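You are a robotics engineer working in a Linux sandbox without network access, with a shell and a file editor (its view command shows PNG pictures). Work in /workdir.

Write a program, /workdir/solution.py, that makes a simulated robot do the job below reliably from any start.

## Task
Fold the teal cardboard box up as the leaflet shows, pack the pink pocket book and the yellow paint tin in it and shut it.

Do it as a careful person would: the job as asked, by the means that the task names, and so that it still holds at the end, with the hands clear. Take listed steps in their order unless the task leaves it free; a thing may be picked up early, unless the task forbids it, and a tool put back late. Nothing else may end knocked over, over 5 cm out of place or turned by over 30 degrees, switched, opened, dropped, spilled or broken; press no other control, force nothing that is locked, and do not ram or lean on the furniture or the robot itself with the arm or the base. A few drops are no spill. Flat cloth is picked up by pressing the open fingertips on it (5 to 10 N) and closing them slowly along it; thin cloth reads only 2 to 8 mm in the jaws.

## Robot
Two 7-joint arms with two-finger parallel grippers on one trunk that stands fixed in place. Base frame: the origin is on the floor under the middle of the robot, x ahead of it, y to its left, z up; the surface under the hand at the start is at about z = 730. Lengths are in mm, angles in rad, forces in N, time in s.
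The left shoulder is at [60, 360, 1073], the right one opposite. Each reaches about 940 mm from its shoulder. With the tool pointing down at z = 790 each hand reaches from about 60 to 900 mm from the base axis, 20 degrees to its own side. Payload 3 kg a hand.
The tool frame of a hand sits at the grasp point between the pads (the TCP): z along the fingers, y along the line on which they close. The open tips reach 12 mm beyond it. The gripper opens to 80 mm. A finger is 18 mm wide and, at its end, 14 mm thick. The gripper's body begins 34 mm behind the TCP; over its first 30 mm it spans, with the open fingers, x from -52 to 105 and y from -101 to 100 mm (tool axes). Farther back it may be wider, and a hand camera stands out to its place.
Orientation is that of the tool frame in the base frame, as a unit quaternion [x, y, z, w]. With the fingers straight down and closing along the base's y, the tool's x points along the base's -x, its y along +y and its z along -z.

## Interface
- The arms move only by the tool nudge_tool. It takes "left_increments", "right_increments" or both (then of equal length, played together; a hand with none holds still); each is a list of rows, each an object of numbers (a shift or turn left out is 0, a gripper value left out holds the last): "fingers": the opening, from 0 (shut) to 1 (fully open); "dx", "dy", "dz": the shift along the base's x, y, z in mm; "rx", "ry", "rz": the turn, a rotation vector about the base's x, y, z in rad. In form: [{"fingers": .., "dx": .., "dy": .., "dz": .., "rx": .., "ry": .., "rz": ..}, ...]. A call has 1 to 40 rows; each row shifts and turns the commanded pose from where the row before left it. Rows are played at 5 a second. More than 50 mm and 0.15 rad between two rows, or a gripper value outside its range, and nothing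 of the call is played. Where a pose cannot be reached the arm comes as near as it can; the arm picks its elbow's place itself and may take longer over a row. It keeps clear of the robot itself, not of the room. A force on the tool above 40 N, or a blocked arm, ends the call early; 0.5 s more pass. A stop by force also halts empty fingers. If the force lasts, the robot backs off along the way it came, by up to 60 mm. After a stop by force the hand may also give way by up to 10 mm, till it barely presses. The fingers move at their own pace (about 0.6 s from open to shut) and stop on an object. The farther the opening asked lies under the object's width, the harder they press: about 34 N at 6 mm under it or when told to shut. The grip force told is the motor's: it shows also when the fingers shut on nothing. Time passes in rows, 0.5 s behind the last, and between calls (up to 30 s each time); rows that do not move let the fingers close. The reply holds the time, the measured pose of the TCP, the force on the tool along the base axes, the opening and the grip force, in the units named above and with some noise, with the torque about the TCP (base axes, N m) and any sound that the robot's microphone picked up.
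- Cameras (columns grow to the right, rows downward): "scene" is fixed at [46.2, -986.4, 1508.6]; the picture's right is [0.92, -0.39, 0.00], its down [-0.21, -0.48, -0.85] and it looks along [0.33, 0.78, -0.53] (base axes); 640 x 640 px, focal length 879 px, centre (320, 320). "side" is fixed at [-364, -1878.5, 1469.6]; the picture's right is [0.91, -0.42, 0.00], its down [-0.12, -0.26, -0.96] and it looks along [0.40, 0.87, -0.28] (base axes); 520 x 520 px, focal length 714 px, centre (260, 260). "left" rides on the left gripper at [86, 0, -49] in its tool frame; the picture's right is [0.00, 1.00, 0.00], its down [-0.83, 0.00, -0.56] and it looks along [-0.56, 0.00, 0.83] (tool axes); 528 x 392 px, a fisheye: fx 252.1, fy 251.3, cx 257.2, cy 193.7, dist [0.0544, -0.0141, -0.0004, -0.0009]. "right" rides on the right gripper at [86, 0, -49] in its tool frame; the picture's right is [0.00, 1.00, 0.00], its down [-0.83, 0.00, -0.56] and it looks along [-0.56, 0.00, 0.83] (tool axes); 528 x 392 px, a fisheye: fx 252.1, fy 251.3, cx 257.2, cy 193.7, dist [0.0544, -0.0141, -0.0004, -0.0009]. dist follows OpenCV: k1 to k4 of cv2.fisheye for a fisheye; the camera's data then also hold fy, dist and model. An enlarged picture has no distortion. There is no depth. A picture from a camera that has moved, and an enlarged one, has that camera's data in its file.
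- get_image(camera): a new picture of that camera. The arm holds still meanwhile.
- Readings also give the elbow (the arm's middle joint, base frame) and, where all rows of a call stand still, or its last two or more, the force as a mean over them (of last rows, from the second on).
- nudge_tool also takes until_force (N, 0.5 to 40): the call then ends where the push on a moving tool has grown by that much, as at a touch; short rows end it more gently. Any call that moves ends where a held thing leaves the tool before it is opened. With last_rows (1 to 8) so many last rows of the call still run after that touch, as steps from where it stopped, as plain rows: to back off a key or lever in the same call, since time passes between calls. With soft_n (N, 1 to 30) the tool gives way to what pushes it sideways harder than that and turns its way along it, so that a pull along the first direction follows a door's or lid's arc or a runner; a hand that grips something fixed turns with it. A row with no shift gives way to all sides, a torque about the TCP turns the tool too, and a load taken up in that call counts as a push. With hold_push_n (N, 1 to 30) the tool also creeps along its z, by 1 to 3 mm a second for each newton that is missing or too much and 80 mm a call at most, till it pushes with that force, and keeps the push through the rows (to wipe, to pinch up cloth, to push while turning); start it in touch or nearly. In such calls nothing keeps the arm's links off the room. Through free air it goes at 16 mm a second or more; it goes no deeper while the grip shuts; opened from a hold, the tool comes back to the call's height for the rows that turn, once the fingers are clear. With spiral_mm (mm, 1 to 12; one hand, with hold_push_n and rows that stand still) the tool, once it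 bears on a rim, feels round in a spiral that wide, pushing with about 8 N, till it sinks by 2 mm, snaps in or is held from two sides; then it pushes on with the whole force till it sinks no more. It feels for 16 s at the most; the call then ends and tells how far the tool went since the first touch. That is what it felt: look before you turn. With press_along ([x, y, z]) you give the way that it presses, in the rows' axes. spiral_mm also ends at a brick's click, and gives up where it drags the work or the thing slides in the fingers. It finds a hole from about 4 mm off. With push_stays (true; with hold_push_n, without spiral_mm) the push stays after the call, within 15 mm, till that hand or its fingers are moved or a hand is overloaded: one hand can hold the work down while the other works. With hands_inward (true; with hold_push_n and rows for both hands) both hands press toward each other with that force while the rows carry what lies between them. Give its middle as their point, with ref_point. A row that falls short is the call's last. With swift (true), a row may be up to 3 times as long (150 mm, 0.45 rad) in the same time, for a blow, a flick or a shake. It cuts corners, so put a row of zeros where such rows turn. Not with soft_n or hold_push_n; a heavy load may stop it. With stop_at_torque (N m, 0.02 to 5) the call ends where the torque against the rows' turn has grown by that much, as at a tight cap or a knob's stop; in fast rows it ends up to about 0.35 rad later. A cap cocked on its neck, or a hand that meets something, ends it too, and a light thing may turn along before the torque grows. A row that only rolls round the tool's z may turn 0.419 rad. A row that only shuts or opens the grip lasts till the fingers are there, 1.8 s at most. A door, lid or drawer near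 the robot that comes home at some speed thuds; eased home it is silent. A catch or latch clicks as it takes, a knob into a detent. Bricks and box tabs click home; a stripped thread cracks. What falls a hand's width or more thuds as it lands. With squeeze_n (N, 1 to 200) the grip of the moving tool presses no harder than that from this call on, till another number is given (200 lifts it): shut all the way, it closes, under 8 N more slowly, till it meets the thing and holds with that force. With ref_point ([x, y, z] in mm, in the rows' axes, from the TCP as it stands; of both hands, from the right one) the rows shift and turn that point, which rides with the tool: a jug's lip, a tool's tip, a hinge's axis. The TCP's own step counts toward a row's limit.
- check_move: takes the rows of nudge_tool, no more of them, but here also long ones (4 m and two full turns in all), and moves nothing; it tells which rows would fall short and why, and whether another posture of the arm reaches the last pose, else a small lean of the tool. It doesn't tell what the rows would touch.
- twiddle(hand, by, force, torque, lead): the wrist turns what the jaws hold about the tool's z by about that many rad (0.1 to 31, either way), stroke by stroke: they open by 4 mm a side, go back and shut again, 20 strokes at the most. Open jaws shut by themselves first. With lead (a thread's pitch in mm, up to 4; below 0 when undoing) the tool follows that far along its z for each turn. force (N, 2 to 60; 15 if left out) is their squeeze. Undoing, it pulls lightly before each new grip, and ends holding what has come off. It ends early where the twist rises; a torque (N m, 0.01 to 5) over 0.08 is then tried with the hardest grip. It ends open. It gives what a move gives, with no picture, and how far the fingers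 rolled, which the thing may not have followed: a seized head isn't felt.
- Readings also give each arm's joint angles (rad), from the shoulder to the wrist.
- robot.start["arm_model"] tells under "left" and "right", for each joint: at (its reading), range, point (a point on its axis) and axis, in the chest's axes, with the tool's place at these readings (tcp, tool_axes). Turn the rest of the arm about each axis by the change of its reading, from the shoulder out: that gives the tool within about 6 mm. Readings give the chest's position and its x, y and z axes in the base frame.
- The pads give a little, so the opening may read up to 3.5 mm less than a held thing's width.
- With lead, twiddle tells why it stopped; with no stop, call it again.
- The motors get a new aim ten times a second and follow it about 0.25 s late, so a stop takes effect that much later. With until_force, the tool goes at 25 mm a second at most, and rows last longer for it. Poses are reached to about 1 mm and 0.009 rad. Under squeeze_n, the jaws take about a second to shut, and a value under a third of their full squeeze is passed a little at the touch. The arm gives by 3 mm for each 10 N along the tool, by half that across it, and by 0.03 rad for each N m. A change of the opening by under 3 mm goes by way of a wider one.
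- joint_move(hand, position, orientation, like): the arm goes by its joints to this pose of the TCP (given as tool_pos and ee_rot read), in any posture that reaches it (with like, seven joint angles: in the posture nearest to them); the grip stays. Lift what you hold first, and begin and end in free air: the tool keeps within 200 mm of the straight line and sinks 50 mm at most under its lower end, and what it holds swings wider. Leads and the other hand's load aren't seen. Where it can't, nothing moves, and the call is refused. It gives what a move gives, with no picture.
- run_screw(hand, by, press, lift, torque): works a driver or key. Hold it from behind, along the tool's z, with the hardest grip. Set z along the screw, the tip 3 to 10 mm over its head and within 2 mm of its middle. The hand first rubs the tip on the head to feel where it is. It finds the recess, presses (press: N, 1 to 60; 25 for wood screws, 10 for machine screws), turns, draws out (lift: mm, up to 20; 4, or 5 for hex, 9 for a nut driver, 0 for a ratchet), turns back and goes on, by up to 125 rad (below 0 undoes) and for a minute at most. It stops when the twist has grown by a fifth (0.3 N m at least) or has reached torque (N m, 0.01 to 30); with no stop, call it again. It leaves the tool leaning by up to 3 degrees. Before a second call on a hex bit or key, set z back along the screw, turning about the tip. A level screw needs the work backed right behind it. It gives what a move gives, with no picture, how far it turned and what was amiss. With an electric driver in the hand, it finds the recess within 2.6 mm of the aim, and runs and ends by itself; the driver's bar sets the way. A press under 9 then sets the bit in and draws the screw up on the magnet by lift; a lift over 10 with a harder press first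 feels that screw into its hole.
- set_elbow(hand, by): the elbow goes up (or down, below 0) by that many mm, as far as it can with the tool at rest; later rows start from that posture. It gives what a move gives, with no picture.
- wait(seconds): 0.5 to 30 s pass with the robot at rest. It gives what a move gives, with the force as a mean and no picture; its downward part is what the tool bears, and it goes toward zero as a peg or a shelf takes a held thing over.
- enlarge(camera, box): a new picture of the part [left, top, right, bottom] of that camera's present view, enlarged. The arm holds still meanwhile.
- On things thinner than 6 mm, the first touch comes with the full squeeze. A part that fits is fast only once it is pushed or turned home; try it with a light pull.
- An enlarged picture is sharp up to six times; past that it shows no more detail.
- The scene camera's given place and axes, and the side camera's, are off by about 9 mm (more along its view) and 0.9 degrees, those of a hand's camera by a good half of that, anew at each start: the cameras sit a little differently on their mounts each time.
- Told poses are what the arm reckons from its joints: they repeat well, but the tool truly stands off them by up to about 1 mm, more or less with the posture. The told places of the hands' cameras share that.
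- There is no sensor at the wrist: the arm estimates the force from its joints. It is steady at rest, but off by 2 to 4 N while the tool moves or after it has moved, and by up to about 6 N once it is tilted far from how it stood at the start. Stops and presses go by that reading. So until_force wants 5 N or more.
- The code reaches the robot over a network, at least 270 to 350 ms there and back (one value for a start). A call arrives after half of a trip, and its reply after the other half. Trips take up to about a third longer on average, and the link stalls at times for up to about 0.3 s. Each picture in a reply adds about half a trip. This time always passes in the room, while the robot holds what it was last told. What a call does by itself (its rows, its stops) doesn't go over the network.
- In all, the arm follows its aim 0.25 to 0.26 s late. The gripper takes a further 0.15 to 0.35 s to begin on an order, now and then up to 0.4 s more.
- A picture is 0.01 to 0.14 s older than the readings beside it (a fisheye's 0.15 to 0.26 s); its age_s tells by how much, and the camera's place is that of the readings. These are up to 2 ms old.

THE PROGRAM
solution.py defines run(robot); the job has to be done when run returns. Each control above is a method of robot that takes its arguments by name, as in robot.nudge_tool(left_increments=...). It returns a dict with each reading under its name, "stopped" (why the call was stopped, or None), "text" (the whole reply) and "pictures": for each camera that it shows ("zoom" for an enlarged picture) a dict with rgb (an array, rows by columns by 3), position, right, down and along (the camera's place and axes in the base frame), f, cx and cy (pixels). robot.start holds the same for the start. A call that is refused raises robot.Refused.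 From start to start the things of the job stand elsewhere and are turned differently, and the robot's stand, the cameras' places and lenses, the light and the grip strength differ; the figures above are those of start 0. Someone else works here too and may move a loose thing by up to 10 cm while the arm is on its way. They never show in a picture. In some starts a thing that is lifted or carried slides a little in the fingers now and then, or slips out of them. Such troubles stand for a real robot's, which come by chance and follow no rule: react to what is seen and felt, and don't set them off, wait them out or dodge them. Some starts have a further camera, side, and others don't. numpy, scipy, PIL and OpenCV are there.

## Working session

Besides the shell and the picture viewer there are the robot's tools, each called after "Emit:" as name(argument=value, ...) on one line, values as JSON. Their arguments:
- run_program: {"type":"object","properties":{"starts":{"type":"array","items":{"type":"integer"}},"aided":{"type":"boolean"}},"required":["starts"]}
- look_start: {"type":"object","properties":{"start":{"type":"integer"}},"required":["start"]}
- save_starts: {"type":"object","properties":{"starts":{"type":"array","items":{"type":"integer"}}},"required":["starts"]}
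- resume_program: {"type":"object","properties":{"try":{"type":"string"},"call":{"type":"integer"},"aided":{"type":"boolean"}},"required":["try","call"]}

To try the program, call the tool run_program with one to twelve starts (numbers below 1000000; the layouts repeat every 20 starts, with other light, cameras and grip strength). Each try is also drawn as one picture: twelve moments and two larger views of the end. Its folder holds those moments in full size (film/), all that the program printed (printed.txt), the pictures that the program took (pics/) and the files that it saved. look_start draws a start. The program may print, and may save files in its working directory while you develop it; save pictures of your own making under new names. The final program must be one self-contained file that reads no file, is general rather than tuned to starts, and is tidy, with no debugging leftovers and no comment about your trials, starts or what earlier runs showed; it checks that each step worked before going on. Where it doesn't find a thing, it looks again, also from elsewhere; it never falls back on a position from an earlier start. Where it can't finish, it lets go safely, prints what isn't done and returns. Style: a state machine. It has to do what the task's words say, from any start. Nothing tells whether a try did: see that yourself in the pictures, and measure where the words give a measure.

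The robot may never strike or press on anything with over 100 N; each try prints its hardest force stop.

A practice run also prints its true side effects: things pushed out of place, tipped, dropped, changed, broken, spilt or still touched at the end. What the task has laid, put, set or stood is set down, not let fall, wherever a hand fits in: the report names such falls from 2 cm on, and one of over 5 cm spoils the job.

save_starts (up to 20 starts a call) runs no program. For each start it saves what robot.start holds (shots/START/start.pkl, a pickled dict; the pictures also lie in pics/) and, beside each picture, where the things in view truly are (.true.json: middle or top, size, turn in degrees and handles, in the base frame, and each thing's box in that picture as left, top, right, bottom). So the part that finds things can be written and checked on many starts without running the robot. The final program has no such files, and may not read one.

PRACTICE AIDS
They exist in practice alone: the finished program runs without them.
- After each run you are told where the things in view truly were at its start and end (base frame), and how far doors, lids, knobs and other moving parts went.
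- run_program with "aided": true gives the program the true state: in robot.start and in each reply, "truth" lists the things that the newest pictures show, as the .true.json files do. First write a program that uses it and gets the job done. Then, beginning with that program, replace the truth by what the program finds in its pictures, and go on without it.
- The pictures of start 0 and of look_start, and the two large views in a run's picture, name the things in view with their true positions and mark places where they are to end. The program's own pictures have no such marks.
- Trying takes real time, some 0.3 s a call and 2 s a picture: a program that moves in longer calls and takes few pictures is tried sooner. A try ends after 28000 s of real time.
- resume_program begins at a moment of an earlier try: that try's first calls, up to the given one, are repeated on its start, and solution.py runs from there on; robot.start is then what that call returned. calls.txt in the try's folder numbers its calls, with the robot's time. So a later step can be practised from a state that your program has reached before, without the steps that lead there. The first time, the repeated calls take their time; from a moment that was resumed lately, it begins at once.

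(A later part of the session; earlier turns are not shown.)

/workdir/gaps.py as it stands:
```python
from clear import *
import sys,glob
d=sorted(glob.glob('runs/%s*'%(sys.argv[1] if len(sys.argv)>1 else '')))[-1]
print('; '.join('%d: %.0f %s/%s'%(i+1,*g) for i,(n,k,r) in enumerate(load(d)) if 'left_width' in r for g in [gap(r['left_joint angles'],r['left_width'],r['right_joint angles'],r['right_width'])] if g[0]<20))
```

View /workdir/tmp/leaf_m.png

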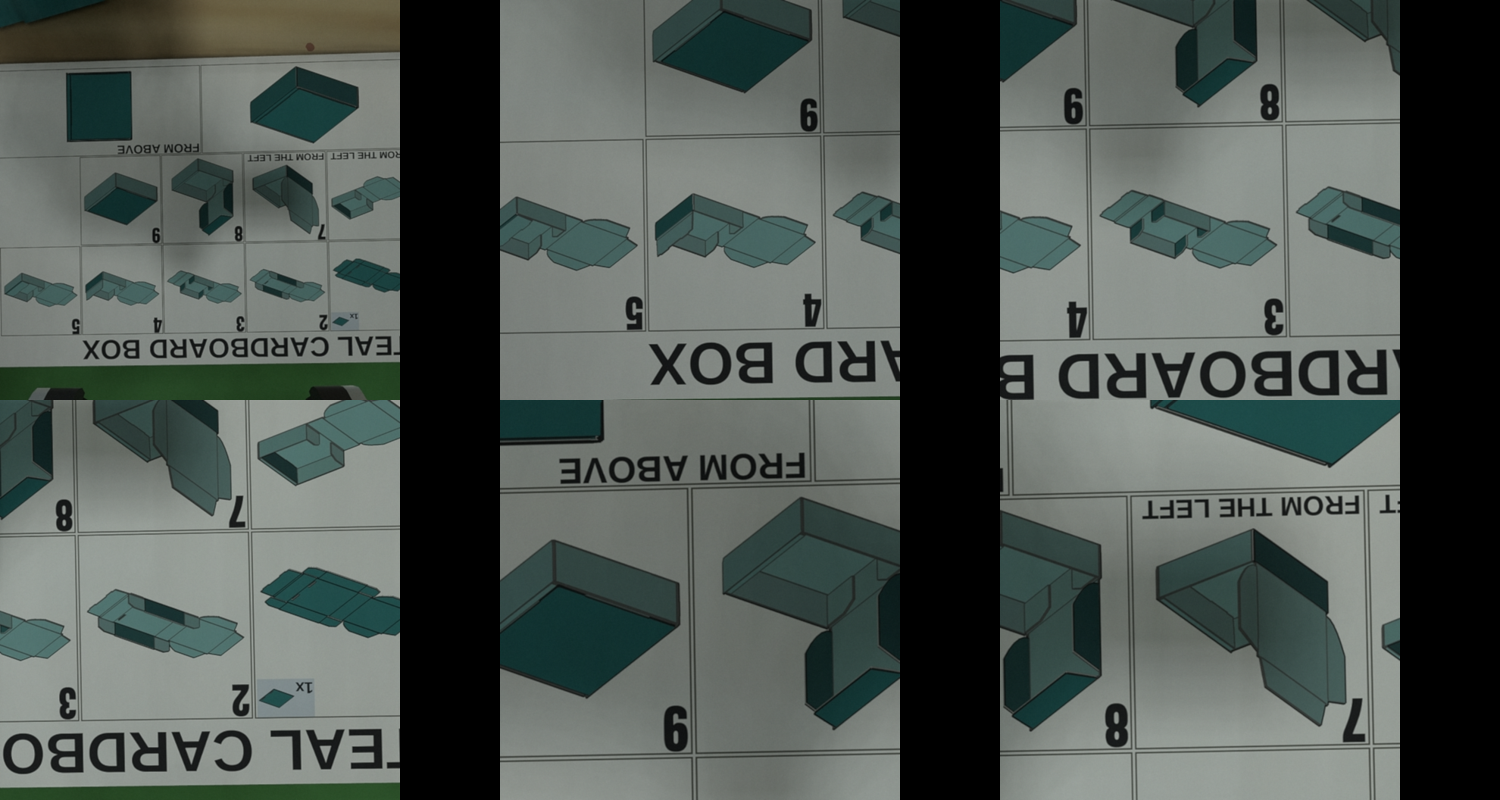

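```bash
cd /workdir && cat p/e_arms.py build.py dev.py ed.py; cat b.sh s.sh c.sh
```

```text
# ---------------------------------------------------------------- the arms

TIP = 12.2          # from the TCP to the end of a finger
FINGER = 13.5       # thickness of a fingertip
AJAR = 6            # opening of a hand that pushes
FAST = 40           # mm in a row, through free air
ELBOW_ROOM = {LEFT: 390, RIGHT: 450}    # from the robot's middle
USUAL_POSTURE = vec(0.3, 0.3, 0.3, 2.2, 0, 0.7, -0.8)
MIDDLE = vec(0, 0, TIP)
NOSE = vec(-9, 0, TIP)
ROOM = Box({'x': 0, 'y': 0, 'yaw': 0})

Pose = namedtuple('Pose', 'place axes width step', defaults=(None, FAST))


class Trouble(Exception):
    """A step did not go as planned."""


def aim(camera, lean_x=0, lean_y=0):
    """Axes of a hand that points down, its camera on that bearing, its body leaning toward +x and +y."""
    x = vec(cos(camera), sin(camera), 0)
    y = np.cross(x, Z)
    lean = vec(lean_x, lean_y, 0)
    return turn(np.cross(Z, y), lean @ y) @ turn(np.cross(Z, x), lean @ x) @ np.stack([x, y, -Z], 1)


def abreast(hand, lean=12, lean_x=0):
    """Axes of a hand that turns its flat side to the other hand and leans away from it."""
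    return aim(90 * hand, lean_x, lean * hand)


class Tip:
    """A hand's attitude and opening, with the point of its fingertips that meets the work."""

    def __init__(self, axes, width, point=None):
        lowest = vec(-8.3 * np.clip(20 * axes[2, 0], -1, 1), 0, TIP)
        self.axes, self.width, self.point = axes, width, lowest if point is None else point

    def flank(self, toward, thickness=FINGER):
        """The same hand, touching with the outside of the finger that lies that way."""
        aside = np.sign(self.axes[:, 1] @ toward) * (self.width / 2 + thickness)
        return Tip(self.axes, self.width, self.point + aside * Y)

    def at(self, place, step=FAST, width=None):
        width = self.width if width is None else width
        return Pose(vec(*place) - self.axes @ self.point, self.axes, width, step)

    def land(self, place, depth):
        """A way down onto a surface that slows as it nears and ends pressing that deep."""
        stages = (30, FAST), (7, 12), (1, 3), (-depth, 1.5)
        return [self.at(vec(*place) + height * Z, step) for height, step in stages]


def interpolate(start, goals):
    """One pose for each row of the way through the goals."""
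    poses = []
    for goal in goals:
        shift, twist = goal.place - start.place, Rotation.from_matrix(goal.axes @ start.axes.T).as_rotvec()
        count = max(1, int(np.ceil(max(np.linalg.norm(shift) / goal.step, np.linalg.norm(twist) / 0.13))))
        poses += [Pose(start.place + share * shift, cv2.Rodrigues(share * twist)[0] @ start.axes, goal.width)
                  for share in np.arange(1, count + 1) / count]
        start = goal
    return poses


def skeleton(model, angles):
    """Points on an arm's joints, and the pose of its tool, in the chest's frame."""
    axes, shift, points = np.eye(3), 0, []
    for point, axis, change in zip(model['point'], model['axis'], angles - model['at']):
        points.append(axes @ point + shift)
        axes = axes @ turn(axis, np.degrees(change))
        shift = points[-1] - axes @ point
    return points, Pose(axes @ model['tcp'] + shift, axes @ np.transpose(model['tool_axes']))


def posture(model, pose, splay):
    """Joint angles for a pose in the chest's frame, with the wrist swung outward by about that angle."""
    outward, (low, high) = np.sign(model['point'][0][1]), np.transpose(model['range'])

    def misfit(angles):
        points, tool = skeleton(model, angles)
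        wrist = tool.axes[:, :2] @ ((points[5] - tool.place) @ tool.axes[:, :2])
        return np.r_[tool.place - pose.place, 200 * (tool.axes - pose.axes).ravel(),
                     0.1 * (wrist[:2] - np.linalg.norm(wrist) * vec(-cos(splay), outward * sin(splay))),
                     0.3 * max(0, outward * points[3][1] - ELBOW_ROOM[outward]), 0.7 * (angles - USUAL_POSTURE),
                     100 * np.maximum(0, 0.12 - np.minimum(angles - low, high - angles))]

    return least_squares(misfit, USUAL_POSTURE).x


class Arms:
    """Moves the hands through poses given in a frame, which is a box or the ROOM."""

    def __init__(self, robot):
        self.robot, self.readings, self.frame = robot, dict(robot.start), ROOM
        self.models = robot.start['arm_model']
        self.mounts = {arm: np.zeros(6) for arm in ('left', 'right')}
        self.aims = {arm: self.reading(arm) for arm in self.mounts}
        self.clicks = 0

    def call(self, control, **arguments):
        reply = getattr(self.robot, control)(**arguments)
        self.readings.update(reply)
        self.clicks += reply['text'].count('click')
        return reply

    def arm(self, hand):
        return 'left' if hand * self.frame.mirror == LEFT else 'right'

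    def reading(self, arm):
        axes = Rotation.from_quat(self.readings[arm + '_ee_rot']).as_matrix()
        return Pose(vec(*self.readings[arm + '_tool_pos']), axes, self.readings[arm + '_width'])

    def to_base(self, pose):
        axes = self.frame.axes @ pose.axes * (1, self.frame.mirror, 1)
        return pose._replace(place=self.frame.to_base(pose.place), axes=axes)

    def from_base(self, pose):
        axes = self.frame.axes.T @ pose.axes * (1, self.frame.mirror, 1)
        return pose._replace(place=self.frame.from_base(pose.place), axes=axes)

    def aimed(self, hand):
        return self.from_base(self.aims[self.arm(hand)])

    def measured(self, hand):
        return self.from_base(self.reading(self.arm(hand)))

    def touch(self, hand, tip):
        pose = self.measured(hand)
        return pose.place + pose.axes @ tip.point

    def force(self, hand):
        return vec(*self.readings[self.arm(hand) + '_force']) @ self.frame.axes

    def shifted(self, hand, shift, step=FAST, width=None):
        pose = self.aimed(hand)
        return Pose(pose.place + shift, pose.axes, pose.width if width is None else width, step)

    def rise(self, hand, height, width=None):
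        """A way straight up off the work, slow at first, to that height or more."""
        lift = max(12, height - self.aimed(hand).place[2])
        return [self.shifted(hand, 12 * Z, 4, width), self.shifted(hand, lift * Z, 25, width)]

    def rows(self, arm, poses):
        rows = []
        for pose in poses:
            last, self.aims[arm] = self.aims[arm], pose
            twist = Rotation.from_matrix(pose.axes @ last.axes.T).as_rotvec()
            values = map(float, [*(pose.place - last.place), *twist, np.clip(pose.width / 80, 0, 1)])
            rows.append(dict(zip(('dx', 'dy', 'dz', 'rx', 'ry', 'rz', 'fingers'), values)))
        return rows

    def go(self, ways, patience=4, **options):
        """Move each hand through its poses, taking the way up again after a passing stop.

        Gives True if the way ended early at a touch that until_force asked for.
        """
        paths = {self.arm(hand): interpolate(self.aims[self.arm(hand)], map(self.to_base, way))
                 for hand, way in ways.items()}
        stuck_with = np.inf
        while any(paths.values()):
            left = max(map(len, paths.values()))
            paths = {arm: path + path[-1:] * (left - len(path)) for arm, path in paths.items()}
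            rows = {arm + '_increments': self.rows(arm, path[:40]) for arm, path in paths.items()}
            reply = self.call('nudge_tool', **rows, **options)
            halt = re.search(r'stopped in row (\d+)|\(row (\d+):.*short by', reply['text'])
            if not (halt or reply['stopped']):
                paths = {arm: path[40:] for arm, path in paths.items()}
                continue
            played = min(int(halt[1] or halt[2]) if halt else 40, left) - 1
            paths = {arm: paths[arm][played:] if arm in paths else [pose] for arm, pose in self.aims.items()}
            self.aims = {arm: self.reading(arm)._replace(width=path[0].width) for arm, path in paths.items()}
            if 'until_force' in options:
                return True
            brushed = 'left the tool' in reply['text']
            if patience <= 0 or not brushed and left - played >= stuck_with:
                raise Trouble(reply['stopped'] or 'a pose is out of reach')
            patience, stuck_with = patience - (0.5 if brushed else 1), left - played
            returns = {arm: interpolate(self.aims[arm], [path[0]._replace(step=5)]) for arm, path in paths.items()}
            count = max(map(len, returns.values()))
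            paths = {arm: (returns[arm] + path[:1] * count)[:count] + path[1:] for arm, path in paths.items()}
        return False

    def splay(self, hand, angle):
        """Swing the wrist outward by that angle, if it is far from it. The hand must be well clear of things."""
        arm = self.arm(hand)
        pose = self.aims[arm]
        like = posture(self.models[arm], pose._replace(place=pose.place - self.readings['chest position']), angle)
        if np.abs(like - self.readings[arm + '_joint angles']).max() > 0.1:
            with suppress(self.robot.Refused):
                reply = self.call('joint_move', hand=arm, position=pose.place.tolist(), like=like.tolist(),
                                  orientation=Rotation.from_matrix(pose.axes).as_quat().tolist())
                if reply['stopped']:
                    self.aims = {arm: self.reading(arm)._replace(width=old.width) for arm, old in self.aims.items()}
                    raise Trouble(reply['stopped'])

    def wait(self, seconds):
        self.call('wait', seconds=seconds)

    def view(self, hand):
        arm = self.arm(hand)
        picture = self.call('get_image', camera=arm)['pictures'][arm]
        return View(arm, picture, self.reading(arm), self.mounts[arm])

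    def views(self):
        return [self.view(FRONT), self.view(BACK)]
"""build.py [final] [from=RUN:CALL] [until=STATE,..] [limit=n] [x=file]"""
import sys,glob,pickle,base64
o=dict(a.split('=') if '=' in a else (a,1) for a in sys.argv[1:])
s=''.join(open(f).read() for f in sorted(glob.glob('/workdir/p/*.py')))
if 'final' not in o:
    saved=None;n=0
    if 'from' in o:
        d,n=o['from'].split(':');n=int(n);f=open(glob.glob('/workdir/runs/%s*'%d if '_' not in d else '/workdir/runs/'+d)[0]+'/states.pkl','rb')
        try:
            while True:
                k,st=pickle.load(f)
                if k==n: saved=base64.b64encode(pickle.dumps(st)).decode()
        except EOFError: pass
        assert saved
    s+='\nSAVED=%r\nN0=%d\nUNTIL=%r\nLIMIT=%s\n'%(saved,n,o.get('until','').split(','),o.get('limit',9))+open('/workdir/dev.py').read()
    if 'x' in o: s+=open('/workdir/src/%s.py'%o['x']).read()
open('/workdir/solution.py','w').write(s);compile(s,'solution.py','exec')


# ================================================================ development harness
import pickle,base64,time,traceback,builtins
np.set_printoptions(precision=1,suppress=True,linewidth=220)
LOG=open('log.txt','w');TRACE=open('trace.pkl','wb');STATES=open('states.pkl','wb')
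def log(*a): builtins.print(*a,file=LOG,flush=True)
def print(*a): log('!!',*a)
def short(n): return n[:2] if isinstance(n,str) else n[0][0]+''.join('NF'[(n[1]+1)//2])+(''.join('fb'[(n[2]+1)//2]) if len(n)>2 else '')
def truebox(T):
    T={k.replace('teal cardboard box','').strip() or 'box':v for k,v in T.items()}
    if 'box' not in T: return None
    b=T['box'];M={'left side':(-81.5,0),'right side':(81.5,0),'front wall':(0,-76.6),'back wall':(0,76.7)}
    if abs(T.get('back wall',{}).get('now',9))<2:
        M['lid']=(0,124.6)
        if abs(T.get('lid',{}).get('now',9))<2: M['lid flap']=(0,267.6)
    if abs(T.get('front wall',{}).get('now',9))<1: M['wall top']=(0,-124.6);M['inner wall']=(0,-131.3)
    a=np.array([0j]+[complex(*M[k]) for k in M if k in T]);q=np.array([complex(*b['centre'][:2])]+[complex(*T[k]['pivot'][:2]) for k in M if k in T])
    e=np.sum((q-q.mean())*np.conj(a-a.mean()))+3000*np.exp(1j*np.radians(b['yaw']));e/=abs(e);o=q.mean()-e*a.mean()
    st={'x':o.real,'y':o.imag,'yaw':np.degrees(np.angle(e))};m=1 if e.real>0 else -1
    N={'front wall':'front','wall top':'top','inner wall':'inner','back wall':'back','lid':'lid','lid flap':'flap'}
    for w,s in(('left',-m),('right',m)): N.update({w+' side':('side',s),w+' front ear':('ear',s,-1),w+' back ear':('ear',s,1),w+' lid wing':('wing',s)})
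    for k,n in N.items():
        if k in T: st[n]=T[k]['now']
    st['tilt']=b['tilt'];st['z']=b['centre'][2]-731
    return st
class Halt(BaseException): pass
class Spy:
    def __init__(s,robot):
        s.robot=robot;s.start=robot.start;s.Refused=robot.Refused;s.n=N0;s.T={};s.tb={};s.shown={};s.job=None;s.note(robot.start)
    def note(s,r):
        T={t['name']:t for t in r.get('truth',[])};s.T.update(T);s.tb.update(truebox(T) or {})
    def __getattr__(s,name):
        def call(**k):
            r=getattr(s.robot,name)(**k);s.n+=1;s.note(r);A=s.job.arms
            pickle.dump((name,k,{**{a:b for a,b in r.items() if a!='pictures'},'n':s.n}),TRACE);TRACE.flush()
            if name in('nudge_tool','wait','set_elbow','joint_move'):
                A.readings.update(r);o='  %d'%s.n
                for h in(FRONT,BACK):
                    if k.get('hand')==A.arm(h): o+=' JM %s %s dq %.2f t%.0f'%(k['hand'],vec(*r[k['hand']+'_joint angles']),np.abs(vec(*k['like'])-r[k['hand']+'_joint angles']).max(),r['clock'])
                    if A.arm(h)+'_increments' in k or np.abs(A.force(h)).max()>5:
                        o+=' %s%s e%s F%s w%.0f'%('fb'[h>0],np.round(A.measured(h).place).astype(int),A.measured(h).place-A.aimed(h).place,np.round(A.force(h)).astype(int),A.measured(h).width)
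                ch={n:v for n,v in s.tb.items() if abs(v-s.shown.get(n,0))>.9};s.shown.update(ch)
                ex=[l for l in r['text'].split('\n') if not l.startswith(('left_','right_','left joints','right joints','clock','chest','head','stops so','hardest','taken'))]
                log(re.sub(r'\[ +','[',re.sub(r'(?<=\S)  +',' ',o)),'|',*['%s=%.0f'%(short(n),v) for n,v in ch.items()],*['## '+l[:170] for l in ex if l])
            return r
        return call
def plain(o):
    if isinstance(o,Item): return ('@item',o.name)
    if isinstance(o,State): return ('@state',o.name)
    if isinstance(o,Box): return ('@box',o.state)
    if isinstance(o,tuple) and hasattr(o,'_fields'): return ('@nt',type(o).__name__,tuple(map(plain,o)))
    if isinstance(o,dict): return type(o)({plain(k):plain(v) for k,v in o.items()})
    if isinstance(o,(list,tuple,set)): return type(o)(map(plain,o))
    return o
def unplain(o):
    if isinstance(o,tuple) and o and isinstance(o[0],str) and o[0][0]=='@':
        return {'@item':lambda:BOOK if o[1]==BOOK.name else TIN,'@state':lambda:State[o[1]],'@box':lambda:Box(o[1]),'@nt':lambda:globals()[o[1]](*map(unplain,o[2]))}[o[0]]()
    if isinstance(o,dict): return type(o)({unplain(k):unplain(v) for k,v in o.items()})
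    if isinstance(o,(list,tuple,set)): return type(o)(map(unplain,o))
    return o
_fit=fit_box
def fit_box(views,box,doubt,*a,**k):
    t=time.process_time();b,share=_fit(views,box,doubt,*a,**k)
    log('    fit %d share %.2f moved %.1f (%.1fs)'%(len(doubt),share,distance(b,box),time.process_time()-t));return b,share
_stray=stray_card
def stray_card(*a):
    s=_stray(*a)
    if s>600: log('!! stray',s)
    return s
def snap(job,tag,cam='scene',at=(0,0,20),half=150):
    from PIL import Image
    A=job.arms;c=A.call('get_image',camera=cam)['pictures'][cam];d=job.box.to_base(vec(*at))-c['position'];z=d@c['along']
    k=half*c['f']/z;W=c['rgb'].shape[1];u=np.clip(d@c['right']/z*c['f']+c['cx'],k,W-k);v=np.clip(d@c['down']/z*c['f']+c['cy'],k,W-k)
    Image.fromarray(A.call('enlarge',camera=cam,box=[int(u-k),int(v-k),int(u+k),int(v+k)])['pictures']['zoom']['rgb']).save('s%03d_%s.png'%(A.robot.n,tag))
def run(robot):
    global JOB
    spy=Spy(robot);step=Step(State.SURVEY)
    if SAVED:
        step,J,A=unplain(pickle.loads(base64.b64decode(SAVED)));spy.start={**A['readings'],**robot.start}
    JOB=job=spy.job=Job(spy)
    if SAVED: vars(job).update(J);vars(job.arms).update(A);job.attempts[step]-=1
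    def wrapped(state):
        f=getattr(job,state.name.lower())
        def g(*a):
            A={k:v for k,v in vars(job.arms).items() if k!='robot'};A['readings']={k:v for k,v in A['readings'].items() if k not in('pictures','truth')}
            pickle.dump((spy.n,plain((Step(state,a),{k:v for k,v in vars(job).items() if k!='arms' and not callable(v)},A))),STATES);STATES.flush()
            log('== %d t=%.0f %s %s'%(spy.n,job.arms.readings['clock'],state.name,[getattr(x,'name',x) for x in a] or ''))
            if state.name in UNTIL or (state.name not in('INSPECT','FIND') and job.attempts[Step(state,a)]>LIMIT+2*(state.name in('SIDE','SLIDE','PLACE'))): raise Halt
            r=f(*a);b=job.box
            if state.name in('INSPECT','SURVEY'):
                T=spy.tb
                log('   seen',*['%s=%.1f'%(short(n),v)+('(%+.1f)'%wrap(v-T[n]) if n in T and abs(wrap(v-T[n]))>(.6 if n in('x','y','yaw') else 1.5) else '') for n,v in b.state.items() if v or abs(T.get(n,0))>2],'elb',np.round(vec(*job.arms.readings['left_elbow'])[1]),np.round(vec(*job.arms.readings['right_elbow'])[1]))
                if state.name=='SURVEY': log('   table',vec(*job.table[:4]),'goal',work_pose(b,job.table).origin,[(s and (s.place[:2],round(s.yaw),s.whole)) for s in job.spots.values()])
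            if state.name=='FIND':
                s=job.spots[a[0]];t=spy.T.get({BOOK:'pink ',TIN:'yellow '}[a[0]]+a[0].name)
                log('   spot',s.place,'in box',b.from_base(s.place),'yaw %.1f'%wrap(s.yaw-b['yaw'],180),t and ('err',s.place[:2]-t['centre'][:2],round(wrap(s.yaw-t['yaw'],180),1),t['tilt']))
            return r
        setattr(job,state.name.lower(),g)
    for state in State:
        if state is not State.DONE: wrapped(state)
    try:
        if 'experiment' in globals(): experiment(job)
        else: job.run(step)
    except Halt: log('halted')
    except Exception: log(traceback.format_exc())
def sub(f,a,b):
    f='/workdir/'+f;s=open(f).read();assert s.count(a)==1,(f,a,s.count(a));open(f,'w').write(s.replace(a,b))
def between(f,a,b,new):
    f='/workdir/'+f;s=open(f).read();assert s.count(a)==1,(f,a,s.count(a));i=s.index(a);j=s.index(b,i+len(a)) if b else len(s);open(f,'w').write(s[:i]+new+s[j:])
A,B,C,D,E,F,G,H=['p/%s.py'%n for n in 'a_head b_box c_view d_room e_arms f_fold g_pack h_job'.split()]
#!/bin/bash
# b.sh RUN : only what is unusual
cd /workdir; ./s.sh $1 | python3 -c "
import sys,re
for l in sys.stdin:
    head,rest=l.split(':',1);o=[];seen=set()
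    for t in re.split(r' (?=\d+[A-Z]{3})',rest.strip()):
        n=re.match(r'\d+([^>({ ]*)',t)[1];t=t.replace('{left}','',0 if 'ROLL' not in t else 9).replace('{touch}','',1).replace('{cc}','').replace(' !! The box is folded, packed and shut.',' OK')
        big=[e for e in re.findall(r'\(([+-][\d.]+)\)',t) if abs(float(e))>9]
        if '{' in t or '!!' in t or big or 'halt' in t or 'Error' in t or 'SHUT' in n or (n in seen and not re.match('SIDE|FIND',n)): o.append(t)
        seen.add(n)
    print(head[5:],*o)"
#!/bin/bash
# s.sh RUNGLOB [fromcall] : terse summary of the logs
cd /workdir; for d in runs/$1*; do echo -n "#### ${d#runs/} $(tail -1 $d/calls.txt | cut -d' ' -f1-2):"; grep -E '^==|^!!|##|^   (seen|table|spot)|^halted|Error|^  File' $d/log.txt | python3 -c "
import sys,re
last={};n=0;N=int('${2:-0}')
for l in sys.stdin:
    l=l.rstrip()
    if l.startswith('=='): n=int(l.split()[1])
    if l.startswith('   seen'):
        o=[]
        for k,v,e in re.findall(r'(\w+)=(-?[\d.]+)(\([^)]*\))?',l):
            if e and (abs(float(e[1:-1]))<(2.5 if k in('x','y') else 1 if k=='ya' else 8 if float(v)==0 else 4) or k in('to','in')): e=''
            if e or abs(float(v)-last.get(k,0))>(8 if k[0]=='e' else 5) and k not in('to','in'): o.append('%s%.0f%s'%('' if not e and k[0] in'ew' else k,float(v),e))
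            last[k]=float(v)
        if n>=N and o: print('>'+','.join(o),end='')
    elif n<N or 'INSPECT' in l: pass
    elif l.startswith('=='): print(' '+re.sub(r' t=\d+|[][,\x27 ]|None|pocket|paint','',l[3:].replace('-1','-').replace('[1','[+').replace(' 1]','+')).strip(),end='')
    elif '##' in l:
        m=re.search(r'limit at (\d+)',l)
        print('{%s}'%(m[1]+'N' if m else 'left' if 'left the tool' in l else 'touch' if 'as much' in l else 'c'*l.count('click') if 'click' in l else l.split()[0]+l[l.index('##')+2:][:130]),end='')
    elif l.startswith('   spot'):
        m=re.search(r'in box \[(.*?)\] yaw (\S+)',l);print('(%.0f,%.0f,%.0f)'%(*map(float,m[1].split()[:2]),float(m[2])),end='')
    elif l.startswith('   table'): pass
    else: print(' '+l[:150].replace('. Looking again.',''),end='')
print()"; done
#!/bin/bash
# c.sh RUN from to : the log between two calls
cd /workdir; awk -v a=$2 -v b=$3 '/^  [0-9]/{n=$1} n>=a && n<=b' runs/$1/log.txt | cut -c1-${W:-230}
```

```bash
cd /workdir && cat p/b_box.py; ls runs | tail -40; cat runs/083*/printed.txt | head -70 | cut -c1-220
```

```text
# ---------------------------------------------------------------- the box's shape

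class Panel:
    """A flat, convex part of the blank. Its outline begins with the two ends of its crease."""

    def __init__(self, parent, outline):
        self.parent = parent
        self.corners = np.array([(x, y, CARD / 2) for x, y in outline])
        edges = np.roll(self.corners, -1, 0) - self.corners
        lengths = np.linalg.norm(edges, axis=1)
        normals = np.cross(edges, Z) / lengths[:, None]
        self.normals = normals * np.sign((self.corners[0] - self.corners.mean(0)) @ normals[0])
        self.axis = np.cross(Z, self.normals[0])
        marks = [(i, along / length) for i, length in enumerate(lengths)
                 for along in np.linspace(3, length - 3, int(length / 6))]
        self.rim = np.array([self.corners[i] + share * edges[i] for i, share in marks])
        self.rim_normals = np.array([self.normals[i] for i, _ in marks])


def symmetric(half):
    """Outline of a panel on the blank's long axis, from the half with positive x."""
    mirrored = [(-x, y) for x, y in half]
    return mirrored[:1] + half + mirrored[:0:-1]


def blank_panels():
    panels = {
        'floor': Panel(None, symmetric([(81.5, -76.6), (81.5, 76.7)])),
        'front': Panel('floor', symmetric([(82.7, -76.6), (82.7, -124.6)])),
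        'top': Panel('front', symmetric([(78.5, -124.6), (78.5, -131.3)])),
        'inner': Panel('top', symmetric([(78.5, -131.3), (76.2, -177.2)])),
        'back': Panel('floor', symmetric([(82.7, 76.7), (82.7, 124.6)])),
        'lid': Panel('back', symmetric([(77.5, 124.6), (77.5, 267.6)])),
        'flap': Panel('lid', symmetric([(72, 267.6), (60.5, 307.5)])),
    }
    for side in (NEAR, FAR):
        for name, parent, outline in (
                (('side', side), 'floor', [(81.5, -73), (81.5, 73), (129.5, 73), (129.5, -73)]),
                (('ear', side, FRONT), ('side', side),
                 [(85, -73), (128, -73), (128, -112), (117.5, -132.7), (85, -132.7)]),
                (('ear', side, BACK), ('side', side),
                 [(85, 73), (128, 73), (128, 108.5), (118, 128.2), (85, 128.2)]),
                (('tab', side), 'inner', [(29, -177.2), (61, -177.2), (60, -180.2), (30, -180.2)]),
                (('wing', side), 'lid',
                 [(77.5, 260.8), (77.5, 130.6), (86, 132), (100, 144.8), (117.5, 174), (117.5, 245.3)])):
            panels[name] = Panel(parent, [(side * x, y) for x, y in outline])
    return panels


PANELS = blank_panels()


class Box:
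    """Where the box lies ('x', 'y', 'yaw') and how far each panel is folded."""

    def __init__(self, state):
        self.state = {**dict.fromkeys(PANELS, 0.0), **state}
        self.origin = vec(state['x'], state['y'], TABLE_Z)
        self.mirror = 1 if cos(state['yaw']) > 0 else -1
        self.axes = turn(Z, state['yaw']) @ np.diag([self.mirror, 1, 1])

    def __getitem__(self, name):
        return self.state[name]

    def changed(self, values):
        return Box({**self.state, **dict(values)})

    def to_base(self, points):
        return self.origin + points @ self.axes.T

    def from_base(self, points):
        return (points - self.origin) @ self.axes

    def frames(self):
        """For each panel, the turn and shift that take its flat points to the base frame."""
        frames = {None: (self.axes, self.origin)}
        for name, panel in PANELS.items():
            axes, shift = frames[panel.parent]
            folded = axes @ turn(panel.axis, self[name])
            frames[name] = folded, shift + (axes - folded) @ panel.corners[0]
        return frames

    def corners(self):
        frames = self.frames()
        return np.concatenate([panel.corners @ frames[name][0].T + frames[name][1]
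                               for name, panel in PANELS.items()])

    def cast(self, eye, rays):
        """How far each ray goes to the card, and whether it meets a teal face or a cut edge."""
        depth, teal = np.full(len(rays), np.inf), np.zeros(len(rays), bool)
        frames = self.frames()
        for name, panel in PANELS.items():
            axes, shift = frames[name]
            normals = np.vstack([Z, -Z, panel.normals])
            offsets = np.r_[CARD, 0, np.sum(panel.normals * panel.corners, 1)]
            speed = rays @ axes @ normals.T + 1e-12
            reach = (offsets - normals @ ((eye - shift) @ axes)) / speed
            entries = np.where(speed < 0, reach, 0)
            entry = entries.max(1)
            hit = (entry < np.where(speed > 0, reach, np.inf).min(1)) & (entry < depth)
            depth[hit] = entry[hit]
            teal[hit] = np.isin(entries[hit].argmax(1), PRINTED[name])
        return depth, teal


def printed_faces(name):
    """Faces of a panel's slab that are teal: its two sides and the edges that are creases."""
    panel = PANELS[name]
    children = [child for child in PANELS.values() if child.parent == name]
    return [0, 1, 2] + [2 + np.argmin(panel.normals @ child.normals[0]) for child in children]


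PRINTED = {name: printed_faces(name) for name in PANELS}


078_start8
078_start9
079_start10
080_start10
081_start22
081_start23
081_start26
081_start34
081_start35
081_start38
082_start38
082_start40
082_start41
082_start44
082_start45
082_start47
082_start49
082_start53
083_start60
083_start63
083_start66
083_start67
083_start68
083_start70
083_start71
083_start72
083_start74
083_start76
083_start77
083_start79
084_start1000
084_start1001
084_start1002
084_start1003
084_start1006
084_start1008
084_start1012
084_start1014
084_start1018
084_start1019
```

```bash
cd /workdir && for r in 083_start76 083_start66; do ./s.sh $r; done; awk '/== .*LATCH/{p=1} p' runs/083_start76/log.txt | cut -c1-200 | grep -v "  fit" | head -50; awk '/== .*SHUT/{p=1} p' runs/083_start76/log.txt | cut -c1-200; for d in runs/08[123]*; do echo $d $(grep -m1 table $d/log.txt | cut -c1-70) $(grep -m1 seen $d/log.txt | cut -c1-50); done
```

```text
#### 083_start76 329 800.8: 0SURVEY>x464,y-48 12PLACE->x481 23SIDE->sN38 38PLACE+>x458 48SIDE+>sF77 64SIDE->sN86 77SIDE+>sF85 90EAR+->85 101EAR++>87 111EAR-+>87 123EAR-->85 133ROLL{left}{cc}>fr90,y-31 160LATCH 169PLACE-154>x486,y-146 180WING->94,x480 197PLACE+154>x458,y-154 208WING+>94 225FLAP>fl78 242PLACE054>x465,y-49 254FINDbook(-13,434,88) 258CARRYbook{touch} 269FINDbook(4,-32,-0) 272FINDtin(108,386,-34) 274CARRYtin{left} !! Could not carry the paint tin: it slipped out of the fingers 286FINDtin(101,386,-38) 290CARRYtin{touch} 300FINDtin(-2,44,-0) 306SHUT>ba81(-6.8),li97,fl80(-5.8),eNb85(-4.2),y-56(-4.1) !! The box is folded, packed and shut.
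#### 083_start66 299 755.3: 0SURVEY>x430,y-13,ya5 12PLACE->x357,y-27,ya-1 23SIDE->sN55(+8.8),eNf-4(-4.0) 39SIDE+>sN56(+9.0),sF78 54SIDE- !! stray 1025 !! Could not fold a side wall up: the box seems to have moved>sN56(+9.3),eNf-4(-4.4) 60SIDE- !! stray 975>sN88 73SIDE+>sF85 87EAR+->85 98EAR++>86 109EAR-+>86 121EAR-->85 132ROLL{left}{cc}>fr90 158LATCH 167PLACE-154>x360,y-151 178WING->98 195WING+>93 211FLAP>fl76 228PLACE054>x361,y-50 240FINDbook(23,454,-39) 244CARRYbook{touch} 255FINDbook(1,-31,0) 258FINDtin(155,443,-82) 260CARRYtin{touch} 270FINDtin(2,42,-1)>y-56 276SHUT>ba82(-5.3),li98(+4.3),fl78(-8.3),eNb82(-7.0),wN98(+6.0),eFb82(-7.0),y-63(-5.5) !! The box is folded, packed and shut.
== 160 t=365 LATCH 
  161 JM right [0.4 0.1 0. 2.5 -0. 0.6 -1.1] dq 0.01 t369 |
  162 f[1 -73 102] e[0.7 -0.4 0. ] F[1 0 0] w0 |
  165 f[1 -72 63] e[1. 1.1 8.2] F[-7 -1 17] w0 | to=85 in=94
== 165 t=378 INSPECT 
  166 f[461 -105 80] e[-0.1 -0.6 -0.2] F[0 -1 -2] w0 | z=1
  167 f[490 -150 170] e[-0.2 -0.4 0.2] F[1 -1 -1] w80 b[490 149 170] e[0.3 -0.8 0.1] F[0 2 -1] w80 |
   seen fr=89.5 to=88.0(+2.5) in=91.0(-2.6) sN=89.0 eNf=89.5 eNb=85.2 sF=89.0 eFf=89.5 eFb=87.0(+2.1) x=460.2 y=-31.6 ya=0.4 elb 324.0 -315.0
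== 169 t=383 PLACE [-1, 154]
  170 JM right [-0.3 0.1 0.7 2.5 -0.1 0.6 -1. ] dq 0.03 t387 |
  171 f[1 46 92] e[0.5 0.7 0.3] F[1 -1 0] w6 b[0 238 94] e[-0.1 -0.8 0.5] F[1 2 0] w7 |
  174 f[0 46 15] e[0.1 0.8 3.8] F[-3 -3 9] w6 b[0 238 16] e[0.1 -0.7 3.8] F[-2 2 7] w7 | z=0
  175 f[15 -35 15] e[0.9 3.3 3.7] F[0 1 8] w6 b[16 157 16] e[0.4 1.9 4. ] F[-1 8 8] w7 | x=476 y=-103
  176 f[24 -82 15] e[1.2 3.5 3.8] F[-2 2 9] w6 b[25 111 16] e[0.6 2.4 3.9] F[1 8 8] w7 | x=485 y=-145
== 176 t=409 INSPECT 
  177 f[484 -114 79] e[0.6 2.7 -0.8] F[1 0 -1] w6 b[483 78 81] e[-0.9 1.6 0.6] F[-2 1 -2] w7 | y=-146
  178 f[491 -148 170] e[1. 2.2 -0.2] F[0 -1 -1] w80 b[489 151 170] e[-0.7 1.1 0.1] F[0 2 -2] w80 |
   seen fr=89.5 to=88.0(+2.5) in=91.0(-2.6) sN=89.0 eNf=89.5 eNb=83.1 sF=89.0 eFf=89.5 eFb=83.7 x=485.7(+0.9) y=-146.2 ya=0.3 elb 317.0 -340.0
== 180 t=415 WING [-1]
  181 JM left [-0.5 0.1 0.9 2.5 -0.2 0.6 -1. ] dq 0.03 t418 |
  182 JM right [-0.1 0.1 0.5 2.5 -0.1 0.6 -1. ] dq 0.01 t420 |
  183 f[55 146 84] e[-0.2 -0.1 -0.2] F[1 -2 -1] w20 b[-137 231 77] e[-0. -0.2 -0.2] F[-1 1 -2] w5 |
  186 f[55 145 16] e[5.6 2. 11.8] F[9 3 19] w20 | z=1
  187 f[55 145 16] e[5.1 1.9 11.7] F[7 3 20] w20 b[-137 231 15] e[0.1 -0.1 2.1] F[-3 3 4] w5 |
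  188 f[55 145 16] e[5.1 1.8 11.8] F[7 3 19] w20 b[-132 231 15] e[-4.6 -0.1 0.2] F[-13 2 2] w4 |
  189 f[55 145 16] e[5.4 1.6 11.7] F[8 3 18] w20 b[-120 232 41] e[-3.9 1. -1.4] F[-10 6 1] w4 | x=483 wN=41
  190 f[55 145 16] e[5.4 1.6 11.7] F[8 2 18] w20 b[-137 231 29] e[0.1 0.1 -0.6] F[-2 0 -2] w5 | wN=18
  191 f[55 145 16] e[5.3 1.6 11.7] F[7 2 19] w20 b[-64 230 29] e[0.8 -0.9 1.4] F[1 2 4] w5 | wN=158
  192 f[55 145 16] e[5.1 1.6 11.7] F[7 2 19] w20 |
  193 f[55 145 16] e[5. 1.6 11.7] F[7 1 18] w20 b[-116 231 68] e[0.2 -0.1 -0.5] F[1 1 -3] w5 | wN=94
== 193 t=452 INSPECT 
  194 f[534 -4 80] e[-1.1 -0.8 0.2] F[0 -3 -1] w20 b[369 84 80] e[0. -0.6 -0.4] F[0 1 0] w5 | x=479 y=-147
  195 f[490 -150 170] e[-0.3 -0.2 -0.1] F[1 0 -1] w80 b[489 150 170] e[-0.6 0.2 -0.5] F[-1 2 -1] w80 |
   seen fr=89.5 to=88.0(+2.5) in=91.0(-2.6) sN=89.0 eNf=89.5 eNb=83.4 wN=94.5 sF=89.0 eFf=89.5 eFb=83.6 x=480.4(+0.9) y=-147.0 ya=-0.3 elb 346.0 -328.0
== 197 t=456 PLACE [1, 154]
  198 JM right [-0.2 0.1 0.7 2.5 -0.1 0.6 -1. ] dq 0.10 t460 |
  199 JM left [0. 0.1 0.4 2.5 -0.1 0.6 -1.1] dq 0.01 t462 |
  200 f[0 45 91] e[0. 0.2 -0.8] F[1 -2 -2] w6 b[0 238 93] e[-0.1 -0.4 -0. ] F[-1 2 0] w7 |
  203 f[0 45 15] e[0.4 -0.2 3.6] F[-3 -3 9] w6 b[1 239 16] e[1. 0. 3.8] F[-3 3 10] w6 | z=0
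  204 f[-24 38 15] e[2.6 0.4 3.7] F[3 -2 8] w6 b[-24 231 16] e[3. 0.2 3.8] F[2 4 7] w6 | x=458 y=-154
== 204 t=473 INSPECT 
  205 f[455 -110 80] e[0.3 -0.9 -0.3] F[0 -1 -2] w6 b[454 84 79] e[-0.5 0.3 -0.6] F[0 1 -2] w7 | x=457 z=1
  206 f[490 -150 170] e[0.2 -0.5 0.4] F[1 -1 -3] w80 b[490 150 170] e[0.3 -0.1 -0.1] F[0 2 -2] w80 |
   seen fr=89.5 to=88.0(+2.5) in=91.0(-2.6) sN=89.0 eNf=89.5 eNb=83.3 wN=95.1 sF=89.0 eFf=89.5 eFb=84.2 x=457.7 y=-154.3 ya=0.2 elb 325.0 -335.0
== 208 t=478 WING [1]
  209 JM right [-0.1 0.1 0.5 2.5 -0.1 0.6 -1.1] dq 0.02 t481 |
  210 JM left [-0.5 0.2 0.9 2.5 -0.2 0.6 -1. ] dq 0.05 t483 |
  211 f[137 188 77] e[-0.2 -0.3 -0. ] F[0 -2 -2] w6 b[-10 250 84] e[-0.3 0.2 0.4] F[1 2 -2] w40 |
  214 b[-10 250 16] e[1.6 -1.9 11.6] F[-5 2 28] w40 |
  215 f[137 188 15] e[-0.4 -0.3 1.9] F[0 -2 2] w5 b[-10 250 16] e[1.6 -1.9 11.6] F[-4 2 30] w40 |
== 306 t=724 SHUT 
  307 JM right [-0.3 0.1 0.7 2.5 -0.1 0.6 -1. ] dq 0.03 t727 |
  308 JM left [-0.4 0.1 0.8 2.5 -0.2 0.6 -1. ] dq 0.05 t731 |
  309 f[96 -84 96] e[0.4 -0.4 -0.1] F[0 -1 -1] w80 b[-76 230 78] e[0.2 0.2 -0.3] F[0 2 -2] w26 |
    fit 3 share 0.37 moved 1.0 (0.1s)
  312 f[97 -79 62] e[0.6 -0.1 5.4] F[-2 -1 12] w80 |
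  313 f[97 -79 62] e[0.8 0. 5.3] F[-1 -2 12] w80 b[-76 230 35] e[-0.5 -0.1 -0.1] F[-1 1 -2] w3 |
  314 f[97 -79 62] e[1. 0. 5.5] F[-1 -1 10] w80 b[-77 163 154] e[-0.7 -0.5 0.5] F[-1 4 -3] w26 | y=-50 ba=14 li=-1 eFb=86 eNb=85 wN=92
  315 f[97 -79 62] e[1.1 -0.3 5.5] F[-2 -2 12] w80 b[17 31 171] e[-1.1 -0.1 -0.6] F[1 2 0] w30 | ba=90 li=27 eFb=90 z=1
  316 f[97 -79 62] e[1.1 -0.1 5.4] F[0 -3 10] w80 b[0 53 88] e[-0.2 -0.1 -0. ] F[0 1 3] w50 | li=51 z=0 eNb=90
  317 f[95 -129 70] e[-0.7 0.2 -0.3] F[0 0 -2] w80 |
  318 f[0 -126 74] e[0.2 -0.3 -0.4] F[1 -1 -3] w44 b[0 46 76] e[-0.5 -0.5 0.5] F[-2 2 1] w50 | y=-51 li=68
  319 f[0 -75 67] e[0. 0.1 0.2] F[-1 -3 -2] w44 | fl=104
  320 b[0 44 69] e[-0.4 0. 3. ] F[-3 3 8] w50 | li=80 fl=110
  321 f[0 -101 71] e[-0.2 0.4 0.6] F[-1 -1 -2] w44 | li=84 fl=94
  322 b[0 43 63] e[-0.4 0.1 5.6] F[-4 4 16] w50 | li=92 fl=88
  323 f[0 -59 61] e[-0.3 -0.2 0.4] F[1 -2 -2] w44 b[0 42 63] e[-0.2 -0.2 5.6] F[-1 5 14] w50 |
  324 b[0 42 63] e[0. -0.9 5.4] F[0 4 13] w50 | y=-52
  325 b[-1 92 116] e[-0.7 -0.7 -1.3] F[-1 1 -1] w50 | ba=88 li=94 fl=86 sF=90 sN=90
  326 f[0 -59 85] e[0. -0.3 0.5] F[0 -1 -3] w44 |
== 326 t=798 INSPECT 
  327 f[490 -150 210] e[-0.3 -0.3 0.1] F[0 -2 -2] w80 b[490 149 209] e[-0.5 -0.7 -0.7] F[0 0 -2] w80 |
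    fit 10 share 0.65 moved 7.5 (0.2s)
    fit 10 share 0.62 moved 10.0 (0.2s)
   seen fr=89.5 to=88.0(+2.5) in=91.0(-2.6) ba=80.8(-6.8) li=96.6(+2.6) fl=79.9(-5.8) sN=89.0 eNf=89.5 eNb=85.2(-4.2) wN=95.6(+3.8) sF=89.0 eFf=89.5 eFb=86.3(-3.1) wF=93.5 x=462.0(-2.4) y=-56.3(-4.1) 
!! The box is folded, packed and shut.
runs/081_start22 table [ 336. 735. -315. 537.] goal [486. 23. 730.] [(array([463. seen x=548.4(+1.3) y=39.1(-1.5) ya=147.3 elb 31
runs/081_start23 table [ 240. 636. -309. 540.] goal [408. 7.5 730. ] [(array([3 seen x=470.5(+1.0) y=57.6 ya=-166.3 elb 315.0 -
runs/081_start26 table [ 189. 630. -306. 543.] goal [357. -27. 730.] [(array([390. seen x=429.4 y=-11.1(+1.0) ya=5.0 elb 300.0 -28
runs/081_start34 table [ 189. 552.2 -309. 543. ] goal [357. -27. 730.] [(array([ seen x=379.6 y=-24.2(+1.6) ya=3.8 elb 284.0 -30
runs/081_start35 table [ 336. 705. -309. 543.] goal [480. 23. 730.] [(array([503. seen x=454.3 y=90.7 ya=-167.5 elb 317.0 -233.0
runs/081_start38 table [ 240. 598.8 -306. 543. ] goal [373.8 -27. 730. ] [(arra seen x=410.9 y=0.1(+1.5) ya=19.8 elb 300.0 -280
runs/082_start38 table [ 240. 599.5 -309. 543. ] goal [374.5 -27. 730. ] [(arra seen x=411.0 y=-0.3(+1.2) ya=19.7 elb 300.0 -28
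runs/082_start40 table [ 240. 603. -312. 540.] goal [378. 3. 730.] [(array([384. seen x=434.3(+1.1) y=-7.4 ya=-169.9 elb 299.0 -
runs/082_start41 table [ 288. 699. -312. 540.] goal [456. -43.5 730. ] [(array([5 seen x=442.8 y=-54.8 ya=10.1 elb 289.0 -299.0
runs/082_start44 table [ 333. 721. -312. 549.] goal [483. -47. 730.] [(array([522. seen x=543.7 y=-12.9(+0.7) ya=39.7 elb 294.0 -2
runs/082_start45 table [ 288. 696. -312. 537.] goal [456. -43.5 730. ] [(array([4 seen x=524.4(+1.3) y=-17.9 ya=23.8 elb 290.0 -2
runs/082_start47 table [ 240. 645. -309. 540.] goal [408. -31.5 730. ] [(array([3 seen x=417.7 y=-25.2 ya=-0.7 elb 290.0 -291.0
runs/082_start49 table [ 339. 798. -309. 546.] goal [489. 23. 730.] [(array([445. seen x=587.5 y=20.2(-0.8) ya=133.7 elb 325.0 -2
runs/082_start53 table [ 432. 804. -312. 540.] goal [579. -47. 730.] [(array([724. seen x=618.3 y=-21.8(+1.2) ya=44.7 elb 309.0 -2
runs/083_start60 table [ 240. 600. -312. 540.] goal [375. 3. 730.] [(array([383. seen x=432.5 y=-8.4(-0.8) ya=-170.0 elb 298.0 -
runs/083_start63 table [ 240. 636. -309. 537.] goal [408. 7.5 730. ] [(array([3 seen x=470.4(+0.9) y=57.4 ya=-166.1 elb 313.0 -
runs/083_start66 table [ 189. 630. -312. 537.] goal [357. -27. 730.] [(array([390. seen x=429.6(+0.7) y=-12.7 ya=5.1 elb 301.0 -28
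runs/083_start67 table [ 240. 647.5 -306. 540. ] goal [408. -31.5 730. ] [(arra seen x=418.8(+1.7) y=-23.8(+0.9) ya=-0.8 elb 29
runs/083_start68 table [ 336. 678. -309. 540.] goal [453. -42.8 730. ] [(array([4 seen x=478.2 y=-90.7 ya=-5.4 elb 262.0 -310.0
runs/083_start70 table [ 240. 624. -315. 534.] goal [399. -29.2 730. ] [(array([3 seen x=472.7 y=1.8(-1.4) ya=16.6 elb 295.0 -280
runs/083_start71 table [ 288. 667.8 -312. 537. ] goal [442.8 -40.2 730. ] [(arra seen x=476.7(+0.9) y=-95.1(-0.8) ya=-6.7 elb 26
runs/083_start72 table [ 237. 561. -309. 543.] goal [362. -27. 730.] [(array([385. seen x=369.1(+0.7) y=-8.5(+0.9) ya=-19.1 elb 28
runs/083_start74 table [ 186. 550. -309. 537.] goal [354. -27. 730.] [(array([282. seen x=378.6(-0.8) y=-25.9 ya=3.6 elb 292.0 -29
runs/083_start76 table [ 336. 684. -312. 543.] goal [459. -44.2 730. ] [(array([4 seen x=463.7 y=-47.9 ya=3.0 elb 282.0 -300.0
runs/083_start77 table [ 432. 780.2 -309. 543. ] goal [555.2 -47. 730. ] [(arra seen x=579.6(+0.7) y=-39.3(+1.0) ya=24.5 elb 29
runs/083_start79 table [ 336. 759. -309. 540.] goal [486. 23. 730.] [(array([504. seen x=581.4 y=10.5 ya=-173.3 elb 315.0 -234.0
```

```bash
cd /workdir && cat mg.py ml.py; wc -l mock.py clear.py gaps.py; grep -l "back" src/*.py | tr '\n' ' '; grep -h "^#\|^\"\"\"" src/e*.py | cut -c1-150 | head -60
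```

```text
"""real margins per kind of step: arm gap (without hands) / wall / shelf"""
import kin,clear,numpy as np,sys,re,glob
from scipy.spatial.distance import cdist
N=np.array(clear.cloud('left',np.zeros(7),0)[1]);K=np.isin(N,('fore','bulge','l6','wrist','pilot'))
def gp(a,b): return min((cdist(a[K,:3],b[:,:3])-a[K,3:]-b[:,3]).min(),(cdist(a[~K,:3],b[K,:3])-a[~K,3:]-b[K,3]).min())
for d in sorted(sum((glob.glob('/workdir/runs/%s*'%a) for a in sys.argv[1:]),[])):
    L=open(d+'/log.txt').read();m=re.search(r'table \[ *([\d.]+)',L)
    if not m: continue
    near=float(m[1]);lid='L' if abs(float(re.search(r'ya=(\S+?)[ (]',L)[1]))<90 else 'R'
    S=[(int(m[1]),m[2][:3]+''.join('-+'[x[0]!='-'] for x in re.findall(r'-?\b1\b',m[3]))[:m[2]in('WING','EAR')]) for m in re.finditer(r'^== (\d+) t=\d+ (\w+)(.*)',L,re.M) if m[2]!='INSPECT'];o={}
    for n,k,r in kin.load(d):
        if 'left_width' not in r or n=='get_image': continue
        s=[x for x in S if x[0]<r['n']][-1][1]
        a=clear.cloud('left',r['left_joint angles'],r['left_width'])[0];c=clear.cloud('right',r['right_joint angles'],r['right_width'])[0]
        v=gp(a,c),541-(a[:,1]+a[:,3]).max(),(np.hypot(np.maximum(0,near+205-c[:,0]),np.maximum(0,c[:,1]+340))-c[:,3]+14*(N=='fore')).min()+8
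        o[s]=np.minimum(o.get(s,999),v)
    print(d[-11:].replace('_start',' '),lid,int(near),*['%s:%s'%(s,''.join('%s%.0f'%x for x in zip('gws',v) if x[1]<30 or s[:3]=='WIN')) for s,v in o.items() if min(v)<30 or s[:3]=='WIN'])
import sys,os,re,subprocess
from concurrent.futures import ThreadPoolExecutor as T
NF={0:(240,600),1:(288,700),2:(336,732),3:(240,633),4:(330,711),5:(288,699),6:(192,621),7:(240,648),8:(333,672),9:(384,780),10:(240,624),11:(288,680),12:(240,558),13:(426,801),14:(189,556),15:(336,700),16:(333,687),17:(420,790),18:(235,600),19:(420,800)}
def f(s):
    t=subprocess.run(['python3','/workdir/mock.py','%d/%d'%NF[s],'1',os.environ.get('GAP','10')],env={**os.environ,'LAY':str(s),'WALL':os.environ.get('WALL','520'),'OMP_NUM_THREADS':'1'},capture_output=True,text=True);o=[]
    for l in (t.stdout+t.stderr).split('\n'):
        if 'Error' in l or 'Not done' in l or 'File' in l or 'Could' in l: o.append(l)
        m=re.match(r'([A-Z]+) \[(.*?)\] (.*)',l)
        if m:
            g=[int(x) for x in re.findall(r' (-?\d+) \w+/',m[3])]
            o.append(m[1][:4]+''.join('-+'[x[0]!='-'] for x in m[2].split(', ') if x in('1','-1'))+(':%d'%min(g) if g else '')+''.join(re.findall(r'Y\d+\S*',l)).lower()+('U' if re.search("'(left|right)'|bad",l) else ''))
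    return '%d %s'%(s,' '.join(o))
for r in T(2).map(f,list(map(int,sys.argv[1:])) or range(20)): print(r[:300])
  79 mock.py
  33 clear.py
   4 gaps.py
 116 total
src/e16.py src/e2.py src/e20.py src/e21.py src/e22.py src/e23.py src/e5.py src/s4.py src/s5.py src/ylib.py 
```

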